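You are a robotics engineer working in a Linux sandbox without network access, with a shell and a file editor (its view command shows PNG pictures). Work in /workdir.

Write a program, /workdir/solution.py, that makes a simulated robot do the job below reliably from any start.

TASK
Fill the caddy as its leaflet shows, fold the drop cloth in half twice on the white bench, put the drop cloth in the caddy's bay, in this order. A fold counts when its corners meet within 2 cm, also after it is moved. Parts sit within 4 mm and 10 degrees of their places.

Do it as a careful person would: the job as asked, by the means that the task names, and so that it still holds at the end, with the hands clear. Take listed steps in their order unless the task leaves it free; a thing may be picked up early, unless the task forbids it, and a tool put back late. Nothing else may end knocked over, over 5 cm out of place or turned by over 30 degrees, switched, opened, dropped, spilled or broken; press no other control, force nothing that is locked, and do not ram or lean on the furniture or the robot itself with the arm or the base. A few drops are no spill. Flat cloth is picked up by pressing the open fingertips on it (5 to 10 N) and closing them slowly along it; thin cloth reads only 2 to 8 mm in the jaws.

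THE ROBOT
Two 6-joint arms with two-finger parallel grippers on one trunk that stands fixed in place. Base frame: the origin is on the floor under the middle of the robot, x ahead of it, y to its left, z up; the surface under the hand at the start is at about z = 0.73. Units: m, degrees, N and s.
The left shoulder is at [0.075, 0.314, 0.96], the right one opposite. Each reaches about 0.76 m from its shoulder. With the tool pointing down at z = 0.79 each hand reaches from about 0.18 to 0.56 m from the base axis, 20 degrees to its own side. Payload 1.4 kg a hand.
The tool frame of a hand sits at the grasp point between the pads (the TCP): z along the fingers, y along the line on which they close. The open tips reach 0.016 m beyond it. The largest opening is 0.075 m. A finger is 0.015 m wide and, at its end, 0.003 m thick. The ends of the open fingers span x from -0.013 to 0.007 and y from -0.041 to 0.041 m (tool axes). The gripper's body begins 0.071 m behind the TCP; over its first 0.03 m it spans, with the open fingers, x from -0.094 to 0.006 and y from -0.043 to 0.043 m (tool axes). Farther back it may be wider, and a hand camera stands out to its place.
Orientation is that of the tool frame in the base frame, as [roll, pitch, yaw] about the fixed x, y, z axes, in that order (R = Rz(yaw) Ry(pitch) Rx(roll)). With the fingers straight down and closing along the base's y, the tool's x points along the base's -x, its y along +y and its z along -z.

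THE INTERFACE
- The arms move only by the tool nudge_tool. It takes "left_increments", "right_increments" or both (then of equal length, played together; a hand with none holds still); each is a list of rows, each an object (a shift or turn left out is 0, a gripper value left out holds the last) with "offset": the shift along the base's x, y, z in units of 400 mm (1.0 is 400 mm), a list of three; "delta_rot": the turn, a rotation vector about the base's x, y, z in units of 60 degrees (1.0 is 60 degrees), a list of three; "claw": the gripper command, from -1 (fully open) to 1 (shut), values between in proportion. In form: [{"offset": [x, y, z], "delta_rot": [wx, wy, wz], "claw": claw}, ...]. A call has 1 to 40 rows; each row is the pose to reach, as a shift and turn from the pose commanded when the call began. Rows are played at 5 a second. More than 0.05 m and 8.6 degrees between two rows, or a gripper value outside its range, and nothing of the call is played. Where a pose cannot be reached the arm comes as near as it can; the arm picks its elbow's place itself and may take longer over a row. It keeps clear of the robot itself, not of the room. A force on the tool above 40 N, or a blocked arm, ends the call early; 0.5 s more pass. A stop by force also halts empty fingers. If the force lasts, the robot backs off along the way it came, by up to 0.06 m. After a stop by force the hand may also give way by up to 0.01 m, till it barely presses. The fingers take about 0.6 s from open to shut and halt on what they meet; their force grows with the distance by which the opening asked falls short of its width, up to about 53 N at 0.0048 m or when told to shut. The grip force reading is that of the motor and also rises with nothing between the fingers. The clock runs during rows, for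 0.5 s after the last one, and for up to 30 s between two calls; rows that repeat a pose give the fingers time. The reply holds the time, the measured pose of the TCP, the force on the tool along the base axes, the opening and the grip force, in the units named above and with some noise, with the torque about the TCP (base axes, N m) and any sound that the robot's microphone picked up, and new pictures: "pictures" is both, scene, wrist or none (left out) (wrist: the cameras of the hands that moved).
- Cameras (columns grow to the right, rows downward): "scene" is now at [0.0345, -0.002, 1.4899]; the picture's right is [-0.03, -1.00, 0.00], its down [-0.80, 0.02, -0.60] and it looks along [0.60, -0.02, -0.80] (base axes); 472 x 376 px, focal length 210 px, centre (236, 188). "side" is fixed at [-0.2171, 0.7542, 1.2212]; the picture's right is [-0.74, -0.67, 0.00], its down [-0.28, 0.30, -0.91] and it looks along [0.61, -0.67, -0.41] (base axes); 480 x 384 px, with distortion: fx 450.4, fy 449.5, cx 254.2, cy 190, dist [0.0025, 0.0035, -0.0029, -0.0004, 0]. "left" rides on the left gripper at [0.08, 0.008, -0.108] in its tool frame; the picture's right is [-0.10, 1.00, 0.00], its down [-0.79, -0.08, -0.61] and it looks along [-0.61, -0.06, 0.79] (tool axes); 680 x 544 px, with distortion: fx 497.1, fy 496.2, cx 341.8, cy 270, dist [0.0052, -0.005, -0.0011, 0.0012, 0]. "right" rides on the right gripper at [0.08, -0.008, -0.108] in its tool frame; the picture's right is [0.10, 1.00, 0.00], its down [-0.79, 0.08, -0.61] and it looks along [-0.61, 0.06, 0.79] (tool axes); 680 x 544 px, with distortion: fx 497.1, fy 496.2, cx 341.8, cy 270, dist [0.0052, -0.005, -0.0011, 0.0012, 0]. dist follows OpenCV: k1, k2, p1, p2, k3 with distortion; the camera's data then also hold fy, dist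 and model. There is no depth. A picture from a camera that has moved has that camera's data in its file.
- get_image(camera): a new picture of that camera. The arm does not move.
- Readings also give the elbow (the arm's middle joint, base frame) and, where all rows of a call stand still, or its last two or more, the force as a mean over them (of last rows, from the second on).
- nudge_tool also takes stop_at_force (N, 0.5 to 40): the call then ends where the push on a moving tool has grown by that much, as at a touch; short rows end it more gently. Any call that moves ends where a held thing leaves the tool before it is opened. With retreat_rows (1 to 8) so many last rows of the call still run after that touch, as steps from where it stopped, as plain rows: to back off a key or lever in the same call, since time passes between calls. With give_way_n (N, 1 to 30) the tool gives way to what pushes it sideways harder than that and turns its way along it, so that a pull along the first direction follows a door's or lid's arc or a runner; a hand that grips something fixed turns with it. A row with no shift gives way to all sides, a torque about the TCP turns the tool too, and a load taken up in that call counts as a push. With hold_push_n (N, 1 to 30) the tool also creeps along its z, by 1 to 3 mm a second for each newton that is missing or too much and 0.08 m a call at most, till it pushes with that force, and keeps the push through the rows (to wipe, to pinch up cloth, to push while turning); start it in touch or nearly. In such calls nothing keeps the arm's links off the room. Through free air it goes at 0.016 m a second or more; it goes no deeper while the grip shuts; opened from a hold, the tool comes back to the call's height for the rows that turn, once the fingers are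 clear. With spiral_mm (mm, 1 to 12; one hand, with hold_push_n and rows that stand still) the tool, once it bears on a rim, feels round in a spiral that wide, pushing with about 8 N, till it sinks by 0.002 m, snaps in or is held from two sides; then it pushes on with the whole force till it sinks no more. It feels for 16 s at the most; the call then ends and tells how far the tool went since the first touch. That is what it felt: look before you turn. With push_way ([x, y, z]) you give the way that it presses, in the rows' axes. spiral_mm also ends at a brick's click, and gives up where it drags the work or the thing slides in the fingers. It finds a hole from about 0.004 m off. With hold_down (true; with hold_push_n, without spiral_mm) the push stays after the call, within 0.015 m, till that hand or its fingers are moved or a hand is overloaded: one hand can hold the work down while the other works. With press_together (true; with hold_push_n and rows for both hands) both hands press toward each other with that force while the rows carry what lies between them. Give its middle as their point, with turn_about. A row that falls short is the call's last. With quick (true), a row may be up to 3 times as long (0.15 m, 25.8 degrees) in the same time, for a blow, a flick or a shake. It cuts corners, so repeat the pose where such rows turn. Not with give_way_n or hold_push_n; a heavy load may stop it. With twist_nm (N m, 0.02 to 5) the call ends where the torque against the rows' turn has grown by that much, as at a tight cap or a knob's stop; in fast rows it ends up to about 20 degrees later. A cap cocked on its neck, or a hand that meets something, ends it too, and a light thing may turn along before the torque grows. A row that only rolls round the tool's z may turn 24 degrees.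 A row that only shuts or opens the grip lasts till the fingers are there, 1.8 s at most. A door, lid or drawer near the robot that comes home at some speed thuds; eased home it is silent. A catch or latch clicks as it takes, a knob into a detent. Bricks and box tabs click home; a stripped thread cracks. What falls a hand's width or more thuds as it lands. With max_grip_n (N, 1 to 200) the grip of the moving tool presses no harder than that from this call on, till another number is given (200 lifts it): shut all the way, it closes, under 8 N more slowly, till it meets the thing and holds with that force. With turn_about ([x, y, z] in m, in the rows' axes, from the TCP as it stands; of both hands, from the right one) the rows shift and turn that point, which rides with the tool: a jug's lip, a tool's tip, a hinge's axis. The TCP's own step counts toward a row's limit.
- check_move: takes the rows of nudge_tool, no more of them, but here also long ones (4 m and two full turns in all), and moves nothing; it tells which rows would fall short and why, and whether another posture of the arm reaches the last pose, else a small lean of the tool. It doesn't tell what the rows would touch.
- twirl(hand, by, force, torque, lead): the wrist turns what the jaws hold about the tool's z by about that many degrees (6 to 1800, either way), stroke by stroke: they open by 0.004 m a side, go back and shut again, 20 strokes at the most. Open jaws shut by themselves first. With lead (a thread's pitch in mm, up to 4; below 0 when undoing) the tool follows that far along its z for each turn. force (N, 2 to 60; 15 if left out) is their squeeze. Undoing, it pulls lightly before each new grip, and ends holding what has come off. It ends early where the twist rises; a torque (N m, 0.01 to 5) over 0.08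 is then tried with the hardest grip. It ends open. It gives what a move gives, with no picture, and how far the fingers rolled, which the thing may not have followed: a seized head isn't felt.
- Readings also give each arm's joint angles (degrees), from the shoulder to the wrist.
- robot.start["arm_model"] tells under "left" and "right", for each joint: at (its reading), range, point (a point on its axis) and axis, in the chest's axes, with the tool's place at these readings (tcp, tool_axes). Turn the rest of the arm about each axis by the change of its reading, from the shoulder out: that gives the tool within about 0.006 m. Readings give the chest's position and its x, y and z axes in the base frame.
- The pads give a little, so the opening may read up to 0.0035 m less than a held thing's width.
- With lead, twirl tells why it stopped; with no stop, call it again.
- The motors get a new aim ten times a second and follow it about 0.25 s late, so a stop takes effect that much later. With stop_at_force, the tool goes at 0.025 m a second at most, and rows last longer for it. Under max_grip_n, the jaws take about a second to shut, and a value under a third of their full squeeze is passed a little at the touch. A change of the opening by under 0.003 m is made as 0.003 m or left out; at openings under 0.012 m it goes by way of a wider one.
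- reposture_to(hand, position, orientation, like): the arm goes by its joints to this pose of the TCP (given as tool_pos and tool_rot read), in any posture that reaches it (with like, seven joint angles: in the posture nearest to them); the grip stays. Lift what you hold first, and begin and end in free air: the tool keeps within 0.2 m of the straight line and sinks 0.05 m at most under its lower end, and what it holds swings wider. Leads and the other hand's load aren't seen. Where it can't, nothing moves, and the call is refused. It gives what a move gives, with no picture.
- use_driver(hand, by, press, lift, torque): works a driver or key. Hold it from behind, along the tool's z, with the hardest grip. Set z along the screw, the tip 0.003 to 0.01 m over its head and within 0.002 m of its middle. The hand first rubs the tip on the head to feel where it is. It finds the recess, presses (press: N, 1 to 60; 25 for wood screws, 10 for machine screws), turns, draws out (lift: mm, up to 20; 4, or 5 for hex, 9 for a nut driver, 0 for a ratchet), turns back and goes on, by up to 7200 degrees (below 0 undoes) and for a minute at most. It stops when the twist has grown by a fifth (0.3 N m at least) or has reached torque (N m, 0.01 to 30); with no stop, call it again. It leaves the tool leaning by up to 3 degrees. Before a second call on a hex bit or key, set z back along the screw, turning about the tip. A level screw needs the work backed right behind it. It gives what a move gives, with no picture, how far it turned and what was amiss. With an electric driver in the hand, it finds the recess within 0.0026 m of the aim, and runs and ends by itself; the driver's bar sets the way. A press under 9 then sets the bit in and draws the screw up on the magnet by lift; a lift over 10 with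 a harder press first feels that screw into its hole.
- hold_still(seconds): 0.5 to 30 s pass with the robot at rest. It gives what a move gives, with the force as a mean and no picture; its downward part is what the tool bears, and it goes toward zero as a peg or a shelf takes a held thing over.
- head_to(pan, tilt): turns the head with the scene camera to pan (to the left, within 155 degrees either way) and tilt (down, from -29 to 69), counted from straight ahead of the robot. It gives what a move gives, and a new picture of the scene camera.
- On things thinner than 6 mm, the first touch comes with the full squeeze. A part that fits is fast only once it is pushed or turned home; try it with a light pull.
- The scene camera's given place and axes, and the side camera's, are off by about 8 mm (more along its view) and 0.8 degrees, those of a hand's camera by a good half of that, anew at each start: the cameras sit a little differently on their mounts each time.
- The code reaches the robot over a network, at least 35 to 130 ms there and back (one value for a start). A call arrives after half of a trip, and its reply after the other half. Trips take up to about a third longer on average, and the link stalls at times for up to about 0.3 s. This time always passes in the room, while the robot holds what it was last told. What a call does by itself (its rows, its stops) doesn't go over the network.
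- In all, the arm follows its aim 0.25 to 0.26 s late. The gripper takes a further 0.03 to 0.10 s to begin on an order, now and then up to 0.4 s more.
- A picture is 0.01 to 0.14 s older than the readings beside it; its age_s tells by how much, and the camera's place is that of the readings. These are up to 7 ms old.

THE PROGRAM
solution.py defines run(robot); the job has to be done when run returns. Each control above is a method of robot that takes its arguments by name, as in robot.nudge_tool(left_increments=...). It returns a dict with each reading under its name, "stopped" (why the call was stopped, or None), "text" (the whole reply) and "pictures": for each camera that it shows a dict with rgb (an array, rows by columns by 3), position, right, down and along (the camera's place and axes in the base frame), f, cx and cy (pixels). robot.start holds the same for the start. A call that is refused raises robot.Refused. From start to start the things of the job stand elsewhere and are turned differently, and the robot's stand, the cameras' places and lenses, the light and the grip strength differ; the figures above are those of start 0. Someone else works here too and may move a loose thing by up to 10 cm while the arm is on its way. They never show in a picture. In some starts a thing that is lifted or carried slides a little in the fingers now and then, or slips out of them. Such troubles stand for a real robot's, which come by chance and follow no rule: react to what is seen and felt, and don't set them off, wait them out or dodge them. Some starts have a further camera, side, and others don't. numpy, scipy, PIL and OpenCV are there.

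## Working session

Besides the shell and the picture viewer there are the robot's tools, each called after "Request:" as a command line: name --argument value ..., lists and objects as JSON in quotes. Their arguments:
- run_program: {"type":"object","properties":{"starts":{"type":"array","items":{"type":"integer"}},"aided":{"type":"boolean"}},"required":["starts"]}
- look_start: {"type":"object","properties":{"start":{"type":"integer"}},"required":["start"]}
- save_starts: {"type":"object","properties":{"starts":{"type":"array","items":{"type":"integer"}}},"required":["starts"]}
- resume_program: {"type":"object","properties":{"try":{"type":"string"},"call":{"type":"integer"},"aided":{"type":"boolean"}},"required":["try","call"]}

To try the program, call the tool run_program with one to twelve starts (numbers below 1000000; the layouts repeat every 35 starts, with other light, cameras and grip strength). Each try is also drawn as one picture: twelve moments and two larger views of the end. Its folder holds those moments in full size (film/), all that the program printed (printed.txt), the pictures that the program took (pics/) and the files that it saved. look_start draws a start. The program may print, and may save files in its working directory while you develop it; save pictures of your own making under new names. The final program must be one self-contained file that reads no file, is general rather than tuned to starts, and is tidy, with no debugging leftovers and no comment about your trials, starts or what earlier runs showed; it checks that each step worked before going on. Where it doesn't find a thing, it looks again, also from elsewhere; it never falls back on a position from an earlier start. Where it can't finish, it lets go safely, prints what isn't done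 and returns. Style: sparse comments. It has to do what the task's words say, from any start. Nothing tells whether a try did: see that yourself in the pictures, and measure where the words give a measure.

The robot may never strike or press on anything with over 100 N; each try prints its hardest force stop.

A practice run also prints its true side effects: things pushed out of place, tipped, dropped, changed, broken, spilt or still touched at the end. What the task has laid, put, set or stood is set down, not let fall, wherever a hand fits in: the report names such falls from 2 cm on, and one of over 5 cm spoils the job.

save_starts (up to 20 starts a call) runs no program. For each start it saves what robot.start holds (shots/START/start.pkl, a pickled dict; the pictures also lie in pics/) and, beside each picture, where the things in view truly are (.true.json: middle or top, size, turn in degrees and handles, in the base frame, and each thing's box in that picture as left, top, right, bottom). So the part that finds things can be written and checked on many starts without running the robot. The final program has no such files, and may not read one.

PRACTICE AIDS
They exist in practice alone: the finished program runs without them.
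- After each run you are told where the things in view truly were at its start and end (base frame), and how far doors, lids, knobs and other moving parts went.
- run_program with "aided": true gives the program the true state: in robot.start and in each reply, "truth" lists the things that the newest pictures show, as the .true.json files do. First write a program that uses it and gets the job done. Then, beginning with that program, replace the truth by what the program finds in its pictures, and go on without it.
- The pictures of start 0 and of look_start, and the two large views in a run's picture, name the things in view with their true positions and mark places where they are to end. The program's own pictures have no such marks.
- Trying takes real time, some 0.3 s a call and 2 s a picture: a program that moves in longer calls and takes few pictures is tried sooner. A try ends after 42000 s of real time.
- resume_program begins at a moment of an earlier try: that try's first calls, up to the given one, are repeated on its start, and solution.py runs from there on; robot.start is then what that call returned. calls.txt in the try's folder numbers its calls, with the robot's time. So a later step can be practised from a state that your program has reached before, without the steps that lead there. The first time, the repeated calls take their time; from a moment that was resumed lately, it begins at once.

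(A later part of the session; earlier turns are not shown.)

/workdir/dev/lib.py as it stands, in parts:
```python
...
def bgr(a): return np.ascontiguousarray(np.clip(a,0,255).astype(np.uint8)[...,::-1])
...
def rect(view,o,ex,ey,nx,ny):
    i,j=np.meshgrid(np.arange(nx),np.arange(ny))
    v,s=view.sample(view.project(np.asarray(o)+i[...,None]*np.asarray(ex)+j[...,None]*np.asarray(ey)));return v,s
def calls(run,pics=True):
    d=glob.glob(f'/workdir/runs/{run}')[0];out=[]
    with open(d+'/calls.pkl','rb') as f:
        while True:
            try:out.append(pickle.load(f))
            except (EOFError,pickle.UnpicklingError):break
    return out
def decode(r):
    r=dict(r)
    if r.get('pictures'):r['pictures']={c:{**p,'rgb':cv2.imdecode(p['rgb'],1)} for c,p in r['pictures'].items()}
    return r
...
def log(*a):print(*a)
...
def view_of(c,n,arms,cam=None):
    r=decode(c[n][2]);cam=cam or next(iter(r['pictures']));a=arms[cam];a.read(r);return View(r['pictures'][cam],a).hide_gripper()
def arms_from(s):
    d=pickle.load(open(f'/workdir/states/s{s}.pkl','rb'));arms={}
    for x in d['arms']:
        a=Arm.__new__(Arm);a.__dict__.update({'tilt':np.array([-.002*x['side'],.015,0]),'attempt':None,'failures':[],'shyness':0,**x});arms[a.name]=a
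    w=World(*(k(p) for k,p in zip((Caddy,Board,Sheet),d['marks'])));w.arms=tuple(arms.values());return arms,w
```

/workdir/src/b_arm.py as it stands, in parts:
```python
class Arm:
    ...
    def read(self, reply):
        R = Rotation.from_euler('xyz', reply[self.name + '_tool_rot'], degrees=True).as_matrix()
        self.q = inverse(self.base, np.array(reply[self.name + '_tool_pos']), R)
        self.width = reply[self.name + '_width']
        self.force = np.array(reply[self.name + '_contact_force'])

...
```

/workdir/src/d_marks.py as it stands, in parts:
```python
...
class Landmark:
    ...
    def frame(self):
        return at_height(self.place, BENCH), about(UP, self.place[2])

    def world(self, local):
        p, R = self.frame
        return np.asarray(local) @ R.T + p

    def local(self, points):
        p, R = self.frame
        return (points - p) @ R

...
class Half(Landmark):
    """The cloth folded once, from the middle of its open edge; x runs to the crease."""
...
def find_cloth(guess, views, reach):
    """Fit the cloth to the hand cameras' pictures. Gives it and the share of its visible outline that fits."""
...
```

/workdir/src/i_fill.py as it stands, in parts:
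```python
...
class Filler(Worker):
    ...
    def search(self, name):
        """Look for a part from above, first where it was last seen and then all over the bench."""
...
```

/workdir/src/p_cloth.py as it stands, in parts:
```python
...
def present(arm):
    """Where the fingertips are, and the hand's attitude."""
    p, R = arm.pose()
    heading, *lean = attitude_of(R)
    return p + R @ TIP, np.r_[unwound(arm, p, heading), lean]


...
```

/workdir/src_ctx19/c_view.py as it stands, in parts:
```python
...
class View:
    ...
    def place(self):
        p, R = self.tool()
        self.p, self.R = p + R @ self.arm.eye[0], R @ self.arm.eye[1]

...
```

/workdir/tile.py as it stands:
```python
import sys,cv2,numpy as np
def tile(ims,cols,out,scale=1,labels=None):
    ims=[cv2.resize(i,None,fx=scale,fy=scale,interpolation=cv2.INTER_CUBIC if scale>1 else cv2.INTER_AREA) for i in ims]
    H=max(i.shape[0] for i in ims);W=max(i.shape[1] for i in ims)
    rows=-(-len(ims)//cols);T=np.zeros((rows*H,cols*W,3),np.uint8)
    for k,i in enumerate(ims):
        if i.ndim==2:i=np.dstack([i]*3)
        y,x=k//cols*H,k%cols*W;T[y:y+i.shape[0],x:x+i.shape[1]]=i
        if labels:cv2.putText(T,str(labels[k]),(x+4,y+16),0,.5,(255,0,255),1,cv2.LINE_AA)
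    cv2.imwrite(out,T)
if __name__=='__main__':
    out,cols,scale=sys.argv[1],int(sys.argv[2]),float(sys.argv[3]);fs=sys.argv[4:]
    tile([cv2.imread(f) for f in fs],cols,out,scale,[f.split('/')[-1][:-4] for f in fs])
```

```bash
cd /workdir; sed -n '/^CLOTH_EDGE/,$p' src/d_marks.py | sed -n '1,260p' | head -5; cat src/d_marks.py
```

```text
CLOTH_EDGE = (-20, 0, 20)


def box_outline(eye, low, high, step, spacing=0.012):
    """Level edges of the outline of a box, as seen from eye."""


# --------------------------------------------------- caddy, board and cloth

PAINTS = {'red': (170, 40, 35), 'yellow': (215, 170, 40), 'green': (45, 115, 55),
          'blue': (45, 65, 135), 'white': (225, 220, 200), 'black': (45, 42, 38)}
WHITE, WOOD, BROWN, SHADE, CREAM, STRIPE = np.array(
    [(195, 190, 175), (205, 170, 100), (135, 97, 55), (70, 52, 28), (225, 210, 165), (85, 115, 145)], float)
CLOTH_EDGE = (-20, 0, 20)


def box_outline(eye, low, high, step, spacing=0.012):
    """Level edges of the outline of a box, as seen from eye."""
    corners = np.array([[low[0], low[1]], [high[0], low[1]], [high[0], high[1]], [low[0], high[1]]])
    parts = []
    for a, b in zip(corners, np.roll(corners, -1, 0)):
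        z = low[2] if (eye[:2] - a) @ [b[1] - a[1], a[0] - b[0]] > 0 else high[2]
        parts.append(Edges.line([*a, z], [*b, z], int(norm(b - a) / spacing), step))
    return parts


def stripe_outline(eye, low, high, step, spacing):
    """The sides of a stripe along y, and its ends with more weight."""
    ends = [Edges([(low[0] + high[0]) / 2, y, high[2]], way * EAST, step) for y, way in ((low[1], 1), (high[1], -1))]
    return box_outline(eye, low, high, step, spacing) + ends * 3


class Landmark:
    """Something of known shape that lies flat on the bench at x, y and yaw."""

    def __init__(self, place):
        self.place = np.array(place, float)
        self.prior = self.place.copy()

    @property
    def frame(self):
        return at_height(self.place, BENCH), about(UP, self.place[2])

    def world(self, local):
        p, R = self.frame
        return np.asarray(local) @ R.T + p

    def local(self, points):
        p, R = self.frame
        return (points - p) @ R

    def edges(self, view):
        return self.shape(self.local(view.p)).moved(*self.frame)

    def shifted(self, change):
        mark = copy(self)
        mark.place = mark.prior = self.place + change
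        return mark


class Caddy(Landmark):
    TOP, RIM, FLOOR = 0.024, 0.036, 0.006
    HOLES = {colour: (-0.075 + 0.052 * (i % 3), -0.107 - 0.052 * (i // 3), 0.024) for i, colour in enumerate(PAINTS)}
    HOLES.update({i: (0.083, -0.095 - 0.038 * i, 0.024) for i in range(3)})

    def holes(self):
        return Edges.join([Edges.circle(hole, 0.01935, 48, WOOD - PAINTS[name]) if name in PAINTS else
                           Edges.circle(hole, 0.007, 24, WOOD - SHADE) for name, hole in self.HOLES.items()])

    def rims(self, eye):
        """The upper edges of the block and of the bay's walls."""
        loops = [[(x, y, z) for x, y in ((-w, b), (-w, a), (w, a), (w, b), (-w, b))] for w, a, b, z in
                 ((0.104, -0.188, -0.078, self.TOP), (0.105, -0.078, 0.188, self.RIM), (0.1, -0.073, 0.183, self.RIM))]
        loops[0] = loops[0][:5 if eye[1] < -0.078 else 4]
        return Edges.join([Edges.line(a, b, int(norm(np.subtract(a, b)) / 0.006), 0) for loop in loops for a, b in zip(loop, loop[1:])])

    def shape(self, eye):
        parts = [Edges.circle(hole, 0.01935, 20, WOOD - PAINTS[name]) if name in PAINTS else
                 Edges.circle(hole, 0.007, 8, WOOD - SHADE) for name, hole in self.HOLES.items()]
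        block = box_outline(eye, (-0.104, -0.188, 0), (0.104, -0.078, self.TOP), WHITE - 0.85 * WOOD)
        bay = box_outline(eye, (-0.105, -0.078, 0), (0.105, 0.188, self.RIM), WHITE - 0.85 * WOOD)
        return Edges.join(parts + block[:2] + block[3:] + bay[1:])


class Board(Landmark):
    TOP, BLOCKS = 0.012, (-0.052, 0, 0.052)

    def shape(self, eye):
        parts = box_outline(eye, (-0.075, -0.145, 0), (0.075, 0.145, self.TOP), WHITE - BROWN, 0.01)
        for x in self.BLOCKS:
            parts += box_outline(eye, (x - 0.015, 0.0905, 0.03), (x + 0.015, 0.1205, 0.03), (-30, -28, -20), 0.009)
        return Edges.join(parts)


class Sheet(Landmark):
    """The cloth while it lies open."""
    HALF, STRIPES = np.array([0.1995, 0.1472]), [(0.0276, 0.034), (0.0416, 0.048)]

    def shape(self, eye):
        x, y = self.HALF
        far = eye[2] > 0.6
        parts = box_outline(eye, (-x, -y, 0.001), (x, y, 0.001), CLOTH_EDGE, 0.03 if far else 0.015)
        step = (60, 35, -10) if far else CREAM - STRIPE
        for outer, inner in [(0.0276, 0.048)] if far else self.STRIPES:
            for low, high in ((x - inner, x - outer), (outer - x, inner - x)):
                parts += stripe_outline(eye, (low, -y, 0.0015), (high, y, 0.0015), step, 0.01 if far else 0.024)
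        return Edges.join(parts)


class Half(Landmark):
    """The cloth folded once, from the middle of its open edge; x runs to the crease."""

    def shape(self, eye):
        length, y = Sheet.HALF
        parts = box_outline(eye, (0, -y, 0.001), (length - 0.004, y, 0.0035), CLOTH_EDGE, 0.015)
        for low, high in Sheet.STRIPES:
            parts += stripe_outline(eye, (low, -y, 0.0035), (high, y, 0.0035), CREAM - STRIPE, 0.012)
        return Edges.join(parts)


class Quarter(Landmark):
    """The corners of the cloth folded twice; x runs to the first crease and y to the second."""

    def __init__(self, place, floor=0):
        super().__init__(place)
        self.floor = floor

    def shape(self, eye):
        low, top, step = self.floor + 0.003, self.floor + 0.007, (-30, -45, -55) if self.floor else CLOTH_EDGE
        parts = [Edges.line((0, 0, low), (0.12, 0, low), 24, step), Edges.line((0, 0.06, low), (0, 0, low), 14, step)]
        for near, far in Sheet.STRIPES:
            end, outer, _, inner, tip, *_ = stripe_outline(eye, (near, 0, top), (far, 0.045, top), CREAM - STRIPE, 0.005)
            parts += [end, outer, inner] + [tip] * 4
        return Edges.join(parts)


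def sweep(mark, views, reach, step, yaws, gap):
    """For each yaw the best score and place on a grid round the landmark, best first."""
    shifts, places = grid(reach, step), []
    for yaw in yaws:
        trial = mark.shifted([0, 0, yaw])
        score = sum(view.support(trial.edges(view), shifts, gap) for view in views)
        places.append((score.max(), trial.shifted(shifts[score.argmax()])))
    return sorted(places, key=lambda found: -found[0])


def find_landmark(guess, view, yaws):
    """Search the head camera's picture. Gives the landmark and the share of its outline that fits."""
    rough = sweep(guess, [view], 0.21, 0.01, yaws, 2.5)[:6]
    score, mark = max((sweep(mark, [view], 0.015, 0.003, radians(np.arange(-4, 5)), 1.5)[0] for _, mark in rough),
                      key=lambda found: found[0])
    return mark, score / len(mark.edges(view).points)


def adjust(sightings, arms, landmarks, scale):
    """Fit the arms' calibrations and the landmarks' places to all matched edges together."""
    views = list({id(s[0]): s[0] for s in sightings}.values())
    blocks = [(arm, name, spread) for arm in arms for name, spread in
              (('offsets', radians([3] * 6)), ('shift', [0.012] * 3), ('tilt', [0.004, 0.004, 0.0001]))]
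    blocks += [(mark, 'place', [0.015, 0.015, 0.03]) for mark in landmarks]
    blocks += [(view, 'play', radians([0.15] * 6)) for view in views]
    spread = np.concatenate([block[2] for block in blocks])
    ends = np.cumsum([len(block[2]) for block in blocks])
    at = {(id(owner), name): slice(end - len(size), end) for (owner, name, size), end in zip(blocks, ends)}
    for _ in range(3):
        residuals, jacobians = [], []
        for view, mark, local, pixels, normal in sightings:
            points = mark.world(local)
            residual, gradient = view.misfit(points, pixels, normal)
            _, _, origins, axes = view.arm.chain(view.q + view.play)
            by_joint = np.stack([-np.cross(points - o, gradient) @ a for o, a in zip(origins, axes)], 1)
            J = np.zeros((len(points), len(spread)))
            J[:, at[id(view.arm), 'offsets']] = J[:, at[id(view), 'play']] = by_joint
            J[:, at[id(view.arm), 'shift']] = -gradient
            J[:, at[id(view.arm), 'tilt']] = -np.cross(points - origins[1], gradient)
            J[:, at[id(mark), 'place']] = twist_jacobian(points, gradient, mark.frame[0])[:, [3, 4, 2]]
            residuals.append(residual)
            jacobians.append(J)
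        state = np.concatenate([getattr(owner, name) - (owner.prior if name == 'place' else 0) for owner, name, _ in blocks])
        step = robust_step(np.concatenate(residuals), np.vstack(jacobians), scale, state, spread)
        for owner, name, _ in blocks:
            setattr(owner, name, getattr(owner, name) + step[at[id(owner), name]])
        for view in views:
            view.place()


def lock_on(view, marks, reach):
    """Turn the camera to where the landmarks are in its picture. Gives the number of fitting samples."""
    view.place()
    edges, p, R = Edges.join([mark.edges(view) for mark in marks]), view.p, view.R
    shifts, results = grid(reach, 5)[:, :2], []
    for roll in (0, -0.05, 0.05) if reach > 40 else (0,):
        view.p, view.R = p, R @ about(UP, roll)
        uv, normal = view.normals(edges)
        shift = shifts[view.contrast(uv + shifts[:, None], normal, edges.steps, 6).sum(1).argmax()] / view.focal
        view.R = view.R @ turn([shift[1], -shift[0], 0])
        results.append((*fit_camera(view, edges, (12, 8, 5, 3, 2), 0.015, 0.006), view.p, view.R))
    fitting, visible, view.p, view.R = max(results, key=lambda result: result[0])
    return fitting if fitting > max(0.45 * visible, 30) else 0


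def calibrate_arm(arm, views, mark):
    """Lock on from several seed pictures; keep the calibration that explains the most. Gives that number."""
    def restore(offsets, shift, tilt, place, plays):
        arm.offsets, arm.shift, arm.tilt, mark.place = offsets, shift, tilt, place
        for view, view.play in zip(views, plays):
            view.place()

    def state():
        return arm.offsets, arm.shift, arm.tilt, mark.place, [view.play for view in views]

    blank, results = state(), [(0, state())]
    strength = {view: lock_on(view, [mark], 90) for view in views}
    order = sorted(views, key=lambda view: -strength[view])
    for seed in order[:4]:
        restore(*blank)
        sightings = []
        for view in [seed] + [view for view in order if view is not seed]:
            if lock_on(view, [mark], 35 if sightings else 90):
                sightings += sight(view, [mark])
                adjust(sightings, [arm], [mark], 1.0)
                restore(*state())
        for reach in (5, 3) if sightings else ():
            adjust([s for view in views for s in sight(view, [mark], reach)] or sightings, [arm], [mark], reach / 4)
        results.append((sum(len(s[2]) for view in views for s in sight(view, [mark], 1.5)), state()))
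    count, best = max(results, key=lambda result: result[0])
    restore(*best)
    return count


def sight(view, marks, reach=2):
    sightings = []
    for mark in marks:
        edges = mark.edges(view)
        pixels, normal, found, _ = view.match(edges, reach)
        found &= norm(edges.points - view.p, axis=1) < 0.6
        if found.sum() > 10:
            sightings.append((view, mark, mark.local(edges.points[found]), pixels[found], normal[found]))
    return sightings


def find_cloth(guess, views, reach):
    """Fit the cloth to the hand cameras' pictures. Gives it and the share of its visible outline that fits."""
    mark = sweep(guess, views, reach, 0.003, radians(np.arange(-15, 16, 3)), 4)[0][1]
    for within in (8, 6, 4, 4):
        residuals, jacobians = [np.zeros(0)], [np.zeros((0, 3))]
        for view, _, local, pixels, normal in (s for view in views for s in sight(view, [mark], within)):
            residual, gradient = view.misfit(mark.world(local), pixels, normal)
            residuals.append(residual)
            jacobians.append(twist_jacobian(mark.world(local), gradient, mark.frame[0])[:, [3, 4, 2]])
        residuals = np.concatenate(residuals)
        mark = mark.shifted(robust_step(residuals, np.vstack(jacobians), within / 3, np.zeros(3), np.array([0.01, 0.01, 0.05])))
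    visible = sum(view.sample(view.project(mark.edges(view).points)[None])[1].sum() for view in views)
    return mark, len(residuals) / max(visible, 40)
```

```bash
cd /workdir; cat > /tmp/a.py <<'EOF'
exec(open('/workdir/dev/lib.py').read())
import re
ims=[]
for s in (5,15):
    C=calls(f'030_start{s}');L=open(f'runs/030_start{s}/log.txt').read()
    n=int(re.search(r'>> (\d+) t\d+ located Half',L)[1])
    k=[i for i in range(n,len(C)) if 'left' in (C[i][2].get('pictures') or {})][:2]
    for i in k: ims.append(bgr(decode(C[i][2])['pictures']['left']['rgb']))
cv2.imwrite('/tmp/s.png',np.vstack([np.hstack(ims[:2]),np.hstack(ims[2:])]))
EOF
OMP_NUM_THREADS=1 python /tmp/a.py
```

```text
(no output)
```

View /tmp/s.png

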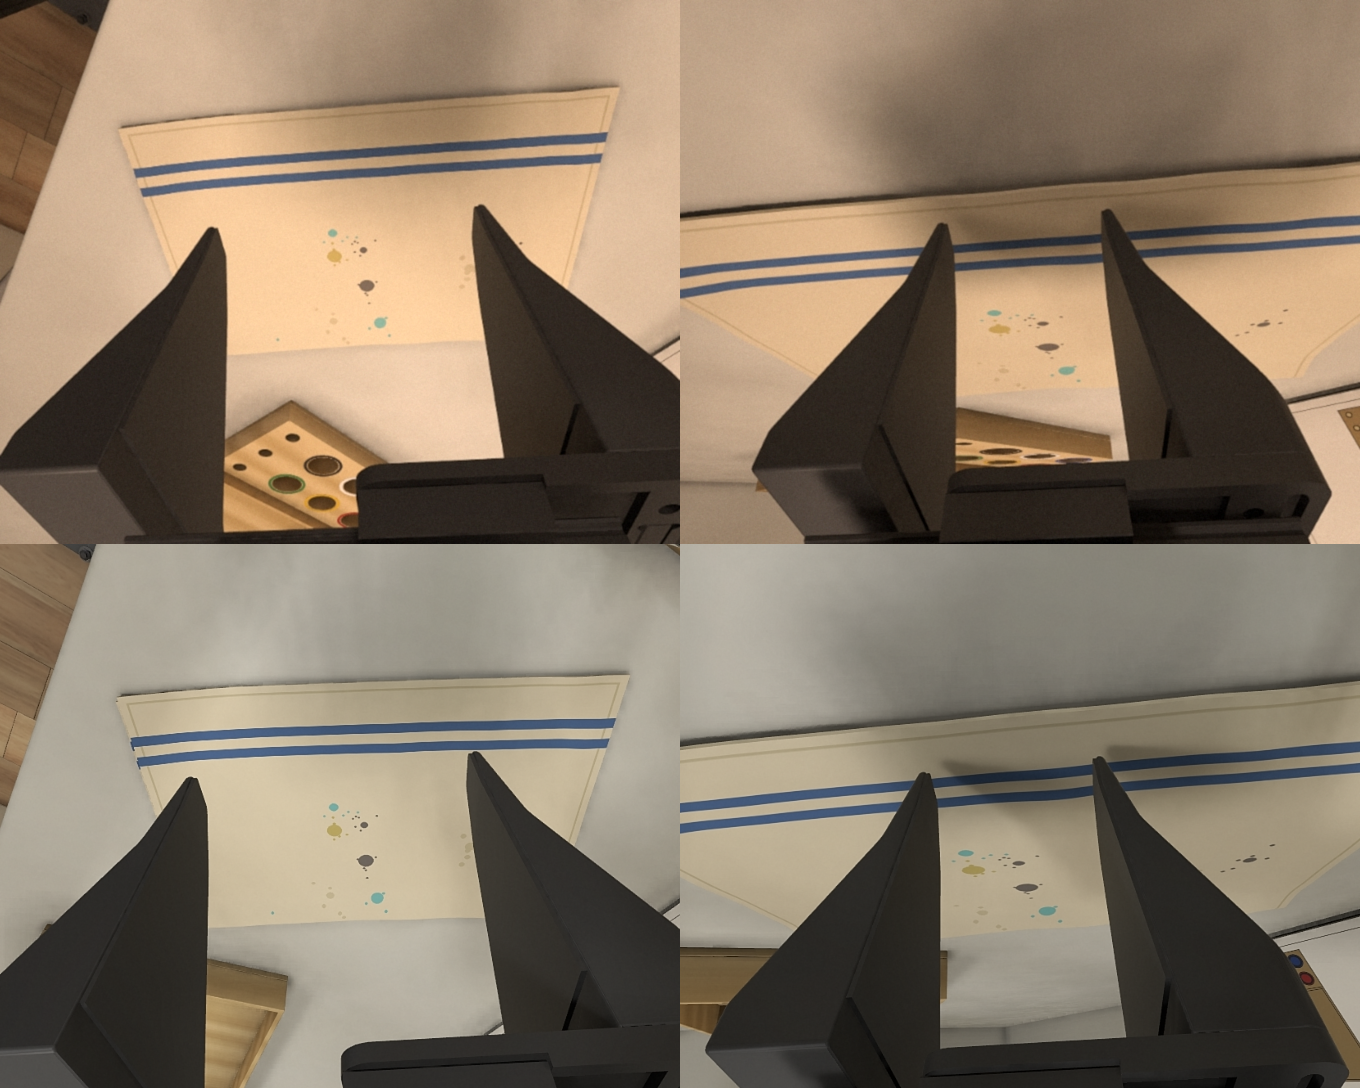

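```bash
cd /workdir; cat src/c_view.py | sed -n 1,125p; cat > /tmp/a.py <<'EOF'
exec(open('/workdir/dev/lib.py').read())
import re
rows=[]
for s in (1,3,5,7,12,13,15,16,19):
    C=calls(f'030_start{s}');L=open(f'runs/030_start{s}/log.txt').read();arms,w=arms_from(s)
    m=re.search(r'>> (\d+) t\d+ located Half \[(.*?)\]',L);n=int(m[1]);half=Half([float(x) for x in m[2].split()])
    k=[i for i in range(n,len(C)) if 'left' in (C[i][2].get('pictures') or {})][:2]
    ims=[];vs=[]
    for i in k:
        v=view_of(C,i,arms,'left');vs.append(v)
        im,seen=rect(v,half.world([-.02,.16,.0035]),-.001*half.frame[1][:,1],.001*half.frame[1][:,0],320,240)
        ims.append(im*seen[...,None])
    tip=half.local(present(arms['left'])[0])
    f,sh=find_cloth(half,[vs[1]],.012)
    print(s,'tip',(1000*tip).round(1),'close fit',(1000*half.local(f.frame[0])[:2]).round(1),'%.2f'%np.degrees(f.place[2]-half.place[2]),'share %.2f'%sh, 'tip in close fit',(1000*f.local(present(arms['left'])[0])).round(1))
    rows.append(np.hstack([bgr(i) for i in ims]))
rows.append(rows[0]*0)
cv2.imwrite('/tmp/s.png',np.vstack([np.hstack(rows[i:i+2]) for i in range(0,10,2)]))
EOF
OMP_NUM_THREADS=1 python /tmp/a.py
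```

```text
# ------------------------------------------------------------------ vision

# Outline of a finger in the hand camera's view: x, y beyond the pad's face, z (tool axes).
FINGER = np.array([[6.6, 23.6, -52], [6.6, 7.55, -13.6], [6.5, 2.7, 14.3], [5.9, 0, 13.7],
                   [-4.4, 0, 13.7], [-17, 0, -0.4], [-56.6, 2.7, -43.9]]) / 1000


def finger_outlines(width):
    return [(FINGER + [0, width / 2, 0]) * [1, side, 1] for side in (1, -1)]


class Edges:
    """Contour samples: points, tangents, and the colour step from left to right of each (zero for any step)."""

    def __init__(self, points, tangents, step):
        self.points = np.reshape(points, (-1, 3))
        self.tangents = np.broadcast_to(tangents, self.points.shape)
        self.steps = np.broadcast_to(np.asarray(step, float), self.points.shape)

    @staticmethod
    def join(parts):
        return Edges(*(np.vstack([getattr(e, name) for e in parts]) for name in ('points', 'tangents', 'steps')))

    @staticmethod
    def line(a, b, count, step):
        a, b = np.array(a, float), np.array(b, float)
        return Edges(a + np.outer((np.arange(count) + 1) / (count + 1), b - a), unit(b - a), step)

    @staticmethod
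    def circle(centre, radius, count, step):
        a = np.arange(count) * 2 * pi / count
        return Edges(centre + radius * level(a), level(a + pi / 2), step)

    def moved(self, p, R):
        return Edges(self.points @ R.T + p, self.tangents @ R.T, self.steps)

    def __getitem__(self, index):
        return Edges(self.points[index], self.tangents[index], self.steps[index])


class View:
    """An undistorted picture with the pose of its camera."""

    def __init__(self, picture, arm=None, q=None):
        self.focal = np.array([picture['f'], picture.get('fy', picture['f'])])
        self.centre = np.array([picture['cx'], picture['cy']], float)
        lens = np.vstack([np.c_[np.diag(self.focal), self.centre], [0, 0, 1]])
        rgb = cv2.undistort(np.asarray(picture['rgb']), lens, np.array(picture.get('dist', np.zeros(5)), float))[:440]
        self.image = cv2.GaussianBlur(rgb.astype(np.float32), (0, 0), 0.7)
        self.hidden = np.ones(rgb.shape[:2], np.uint8)
        self.hidden[4:-4, 4:-4] = 0
        self.p, self.R = np.array(picture['position'], float), camera_axes(picture)
        self.arm, self.blurs = arm, {}
        if arm:
            self.q, self.width, self.play = arm.q if q is None else q, arm.width, np.zeros(6)
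            self.place()

    def tool(self):
        return self.arm.pose(self.q + self.play)

    def place(self):
        p, R = self.tool()
        self.p, self.R = p + R @ self.arm.eye[0], R @ self.arm.eye[1]

    def hide_gripper(self):
        p, R = self.tool()
        self.hidden[430:] = 1
        for outline in finger_outlines(self.width):
            uv = self.project(np.vstack([outline, outline[0] - [0.04, 0, 0]]) @ R.T + p)
            polygon = [uv.round().astype(np.int32)]
            cv2.fillPoly(self.hidden, polygon, 1)
            cv2.polylines(self.hidden, polygon, True, 1, 7)
        return self

    def without(self, parts):
        """The same view with these parts masked."""
        view = copy(self)
        view.hidden = self.hidden.copy()
        for part in parts:
            ring = (part.radius + 0.001) * level(np.arange(16) * pi / 8) @ frame_along(part.axis, unit(part.axis + NORTH + 0.3)).T
            points = np.vstack([ring + part.along(s) for s in (part.sunk, part.length)])
            if ((points - self.p) @ self.R[:, 2]).min() > 0.02:
                cv2.fillConvexPoly(view.hidden, cv2.convexHull(self.project(points).round().astype(np.int32)), 1)
        return view

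    def project(self, points):
        c = (points - self.p) @ self.R
        return c[..., :2] / np.maximum(c[..., 2:], 1e-3) * self.focal + self.centre

    def ray(self, uv):
        xy = (np.asarray(uv) - self.centre) / self.focal
        return np.concatenate([xy, np.ones_like(xy[..., :1])], -1) @ self.R.T

    def on_plane(self, uv, z):
        ray = self.ray(uv)
        return self.p + ray * (z - self.p[2]) / np.minimum(ray[..., 2:], -1e-3)

    def sample(self, uv, image=None):
        """Picture values at pixel positions, and whether these can be seen."""
        at = np.clip(uv, -9, 9999).astype(np.float32).reshape(-1, uv.shape[-2], 2)
        values = cv2.remap(self.image if image is None else image, at, None, cv2.INTER_LINEAR)
        seen = cv2.remap(self.hidden, at, None, cv2.INTER_NEAREST, borderValue=1) == 0
        return values.reshape(uv.shape[:-1] + values.shape[2:]), seen.reshape(uv.shape[:-1])

    def normals(self, edges):
        uv = self.project(edges.points)
        along = unit(self.project(edges.points + 1e-4 * edges.tangents) - uv)
        return uv, along[:, ::-1] * [-1, 1]

    def match(self, edges, reach):
        """The strongest fitting colour step near each sample: pixel, normal, found, visible."""
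        uv, normal = self.normals(edges)
        s = np.arange(-reach - 1.5, reach + 1.6, 0.5)
        colours, seen = self.sample(uv[:, None] + normal[:, None] * s[:, None])
        change = (colours[:, 4:] - colours[:, :-4]) * (seen[:, 4:] & seen[:, :-4])[..., None]
        size = norm(edges.steps, axis=1)[:, None]
        slope = np.where(size > 0, np.einsum('nsc,nc->ns', change, unit(edges.steps)), norm(change, axis=2))
        s, size = s[2:-2], np.where(size > 0, size, 50)
        peaks = (slope[:, 1:-1] >= slope[:, :-2]) & (slope[:, 1:-1] > slope[:, 2:])
        merit = np.minimum(slope, 0.3 * size) * (1 - 0.5 * (s / s[-1]) ** 2) + 0.05 * slope
        k = 1 + (merit[:, 1:-1] * peaks).argmax(1)
        i = np.arange(len(k))
        a, b, c = slope[i, k - 1], slope[i, k], slope[i, k + 1]Traceback (most recent call last):
  File "/tmp/a.py", line 10, in <module>
    v=view_of(C,i,arms,'left');vs.append(v)
  File "<string>", line 72, in view_of
  File "/workdir/src/b_arm.py", line 35, in read
    R = Rotation.from_euler('xyz', reply[self.name + '_tool_rot'], degrees=True).as_matrix()
                                   ~~~~~^^^^^^^^^^^^^^^^^^^^^^^^^
KeyError: 'left_tool_rot'
```

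View /tmp/s.png

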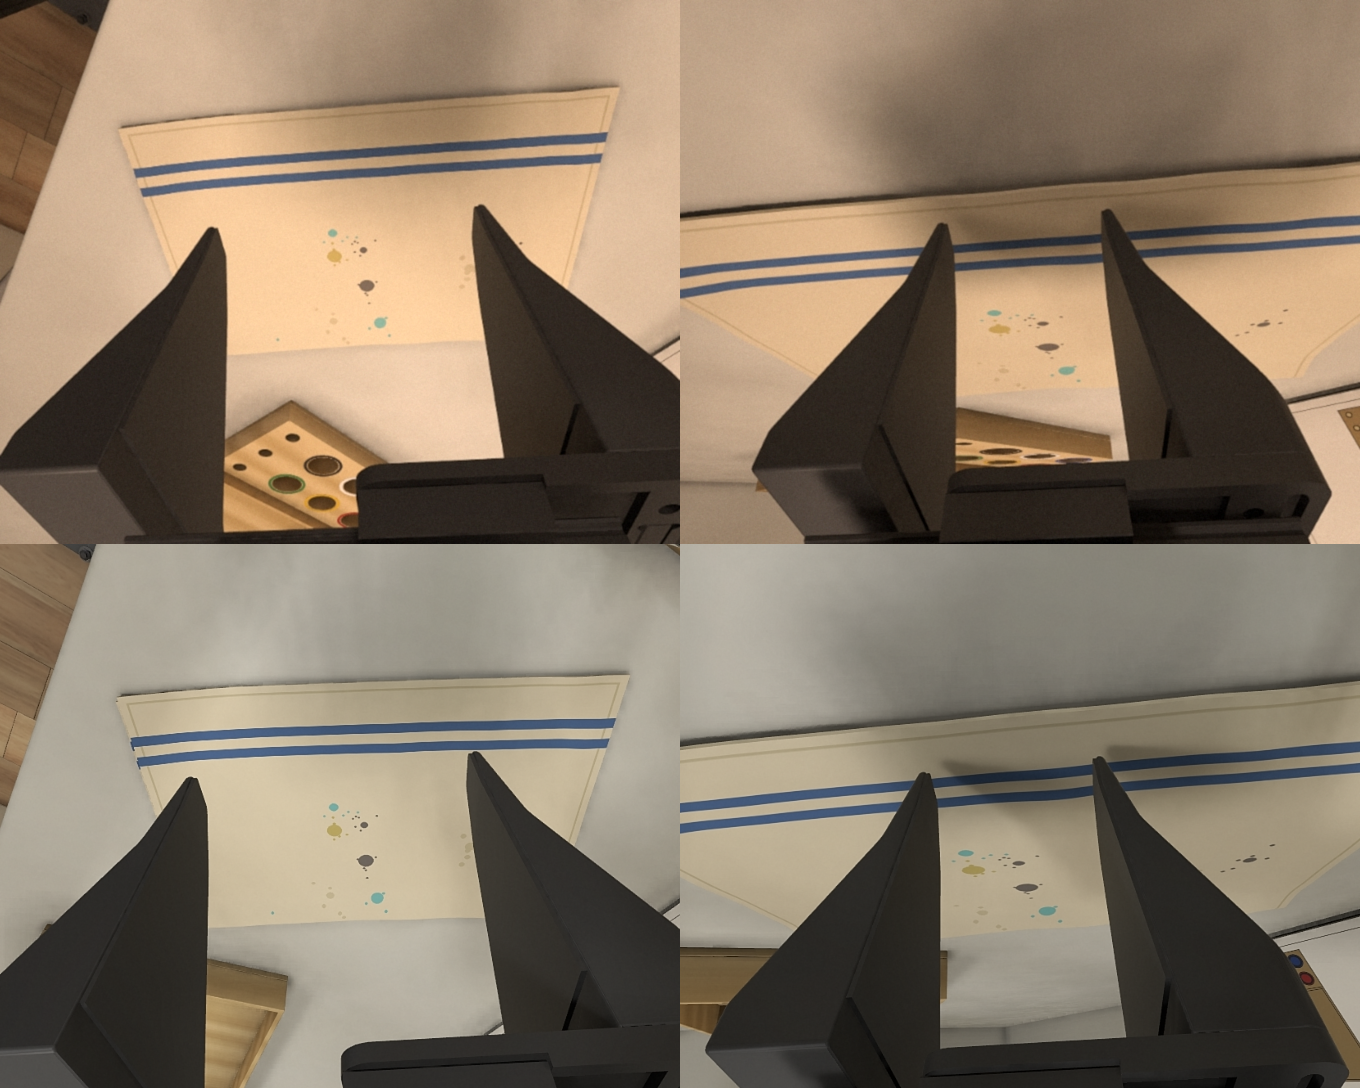

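```bash
cd /workdir; python - <<'EOF'
p='dev/lib.py';s=open(p).read()
s=s.replace("a=arms[cam];a.read(r);return View","a=arms[cam];a.read(next(c[i][2] for i in range(n,-1,-1) if 'left_tool_rot' in c[i][2]));return View")
open(p,'w').write(s)
EOF
OMP_NUM_THREADS=1 python /tmp/a.py
```

```text
1 tip [14.  -0.2 11.1] close fit [-0.8 -0.8] 0.40 share 0.79 tip in close fit [14.9  0.4 11.1]
3 tip [14.9 -0.5 12.5] close fit [-0.4  2.7] 0.41 share 0.80 tip in close fit [15.4 -3.3 12.5]
5 tip [11.6 -2.2  9.7] close fit [-1.7  2.5] 0.12 share 0.79 tip in close fit [13.2 -4.7  9.7]
7 tip [14.7  0.7 11.8] close fit [-3.2 -0.7] -0.04 share 0.77 tip in close fit [17.8  1.4 11.8]
12 tip [14.3  2.2 10.8] close fit [-1.  -3.3] -0.06 share 0.77 tip in close fit [15.3  5.5 10.8]
13 tip [16.5  1.5 11.9] close fit [-1.3  0.9] -0.62 share 0.79 tip in close fit [17.7  0.7 11.9]
15 tip [17.9  0.4 12.5] close fit [0.3 2.3] -0.16 share 0.72 tip in close fit [17.6 -1.8 12.5]
16 tip [26.7  2.1 19.2] close fit [ 0.5 -0.8] 0.17 share 0.83 tip in close fit [26.2  2.8 19.2]
19 tip [16.8  1.8 11.6] close fit [-2.3 -1.7] 0.00 share 0.83 tip in close fit [19.1  3.6 11.6]
```

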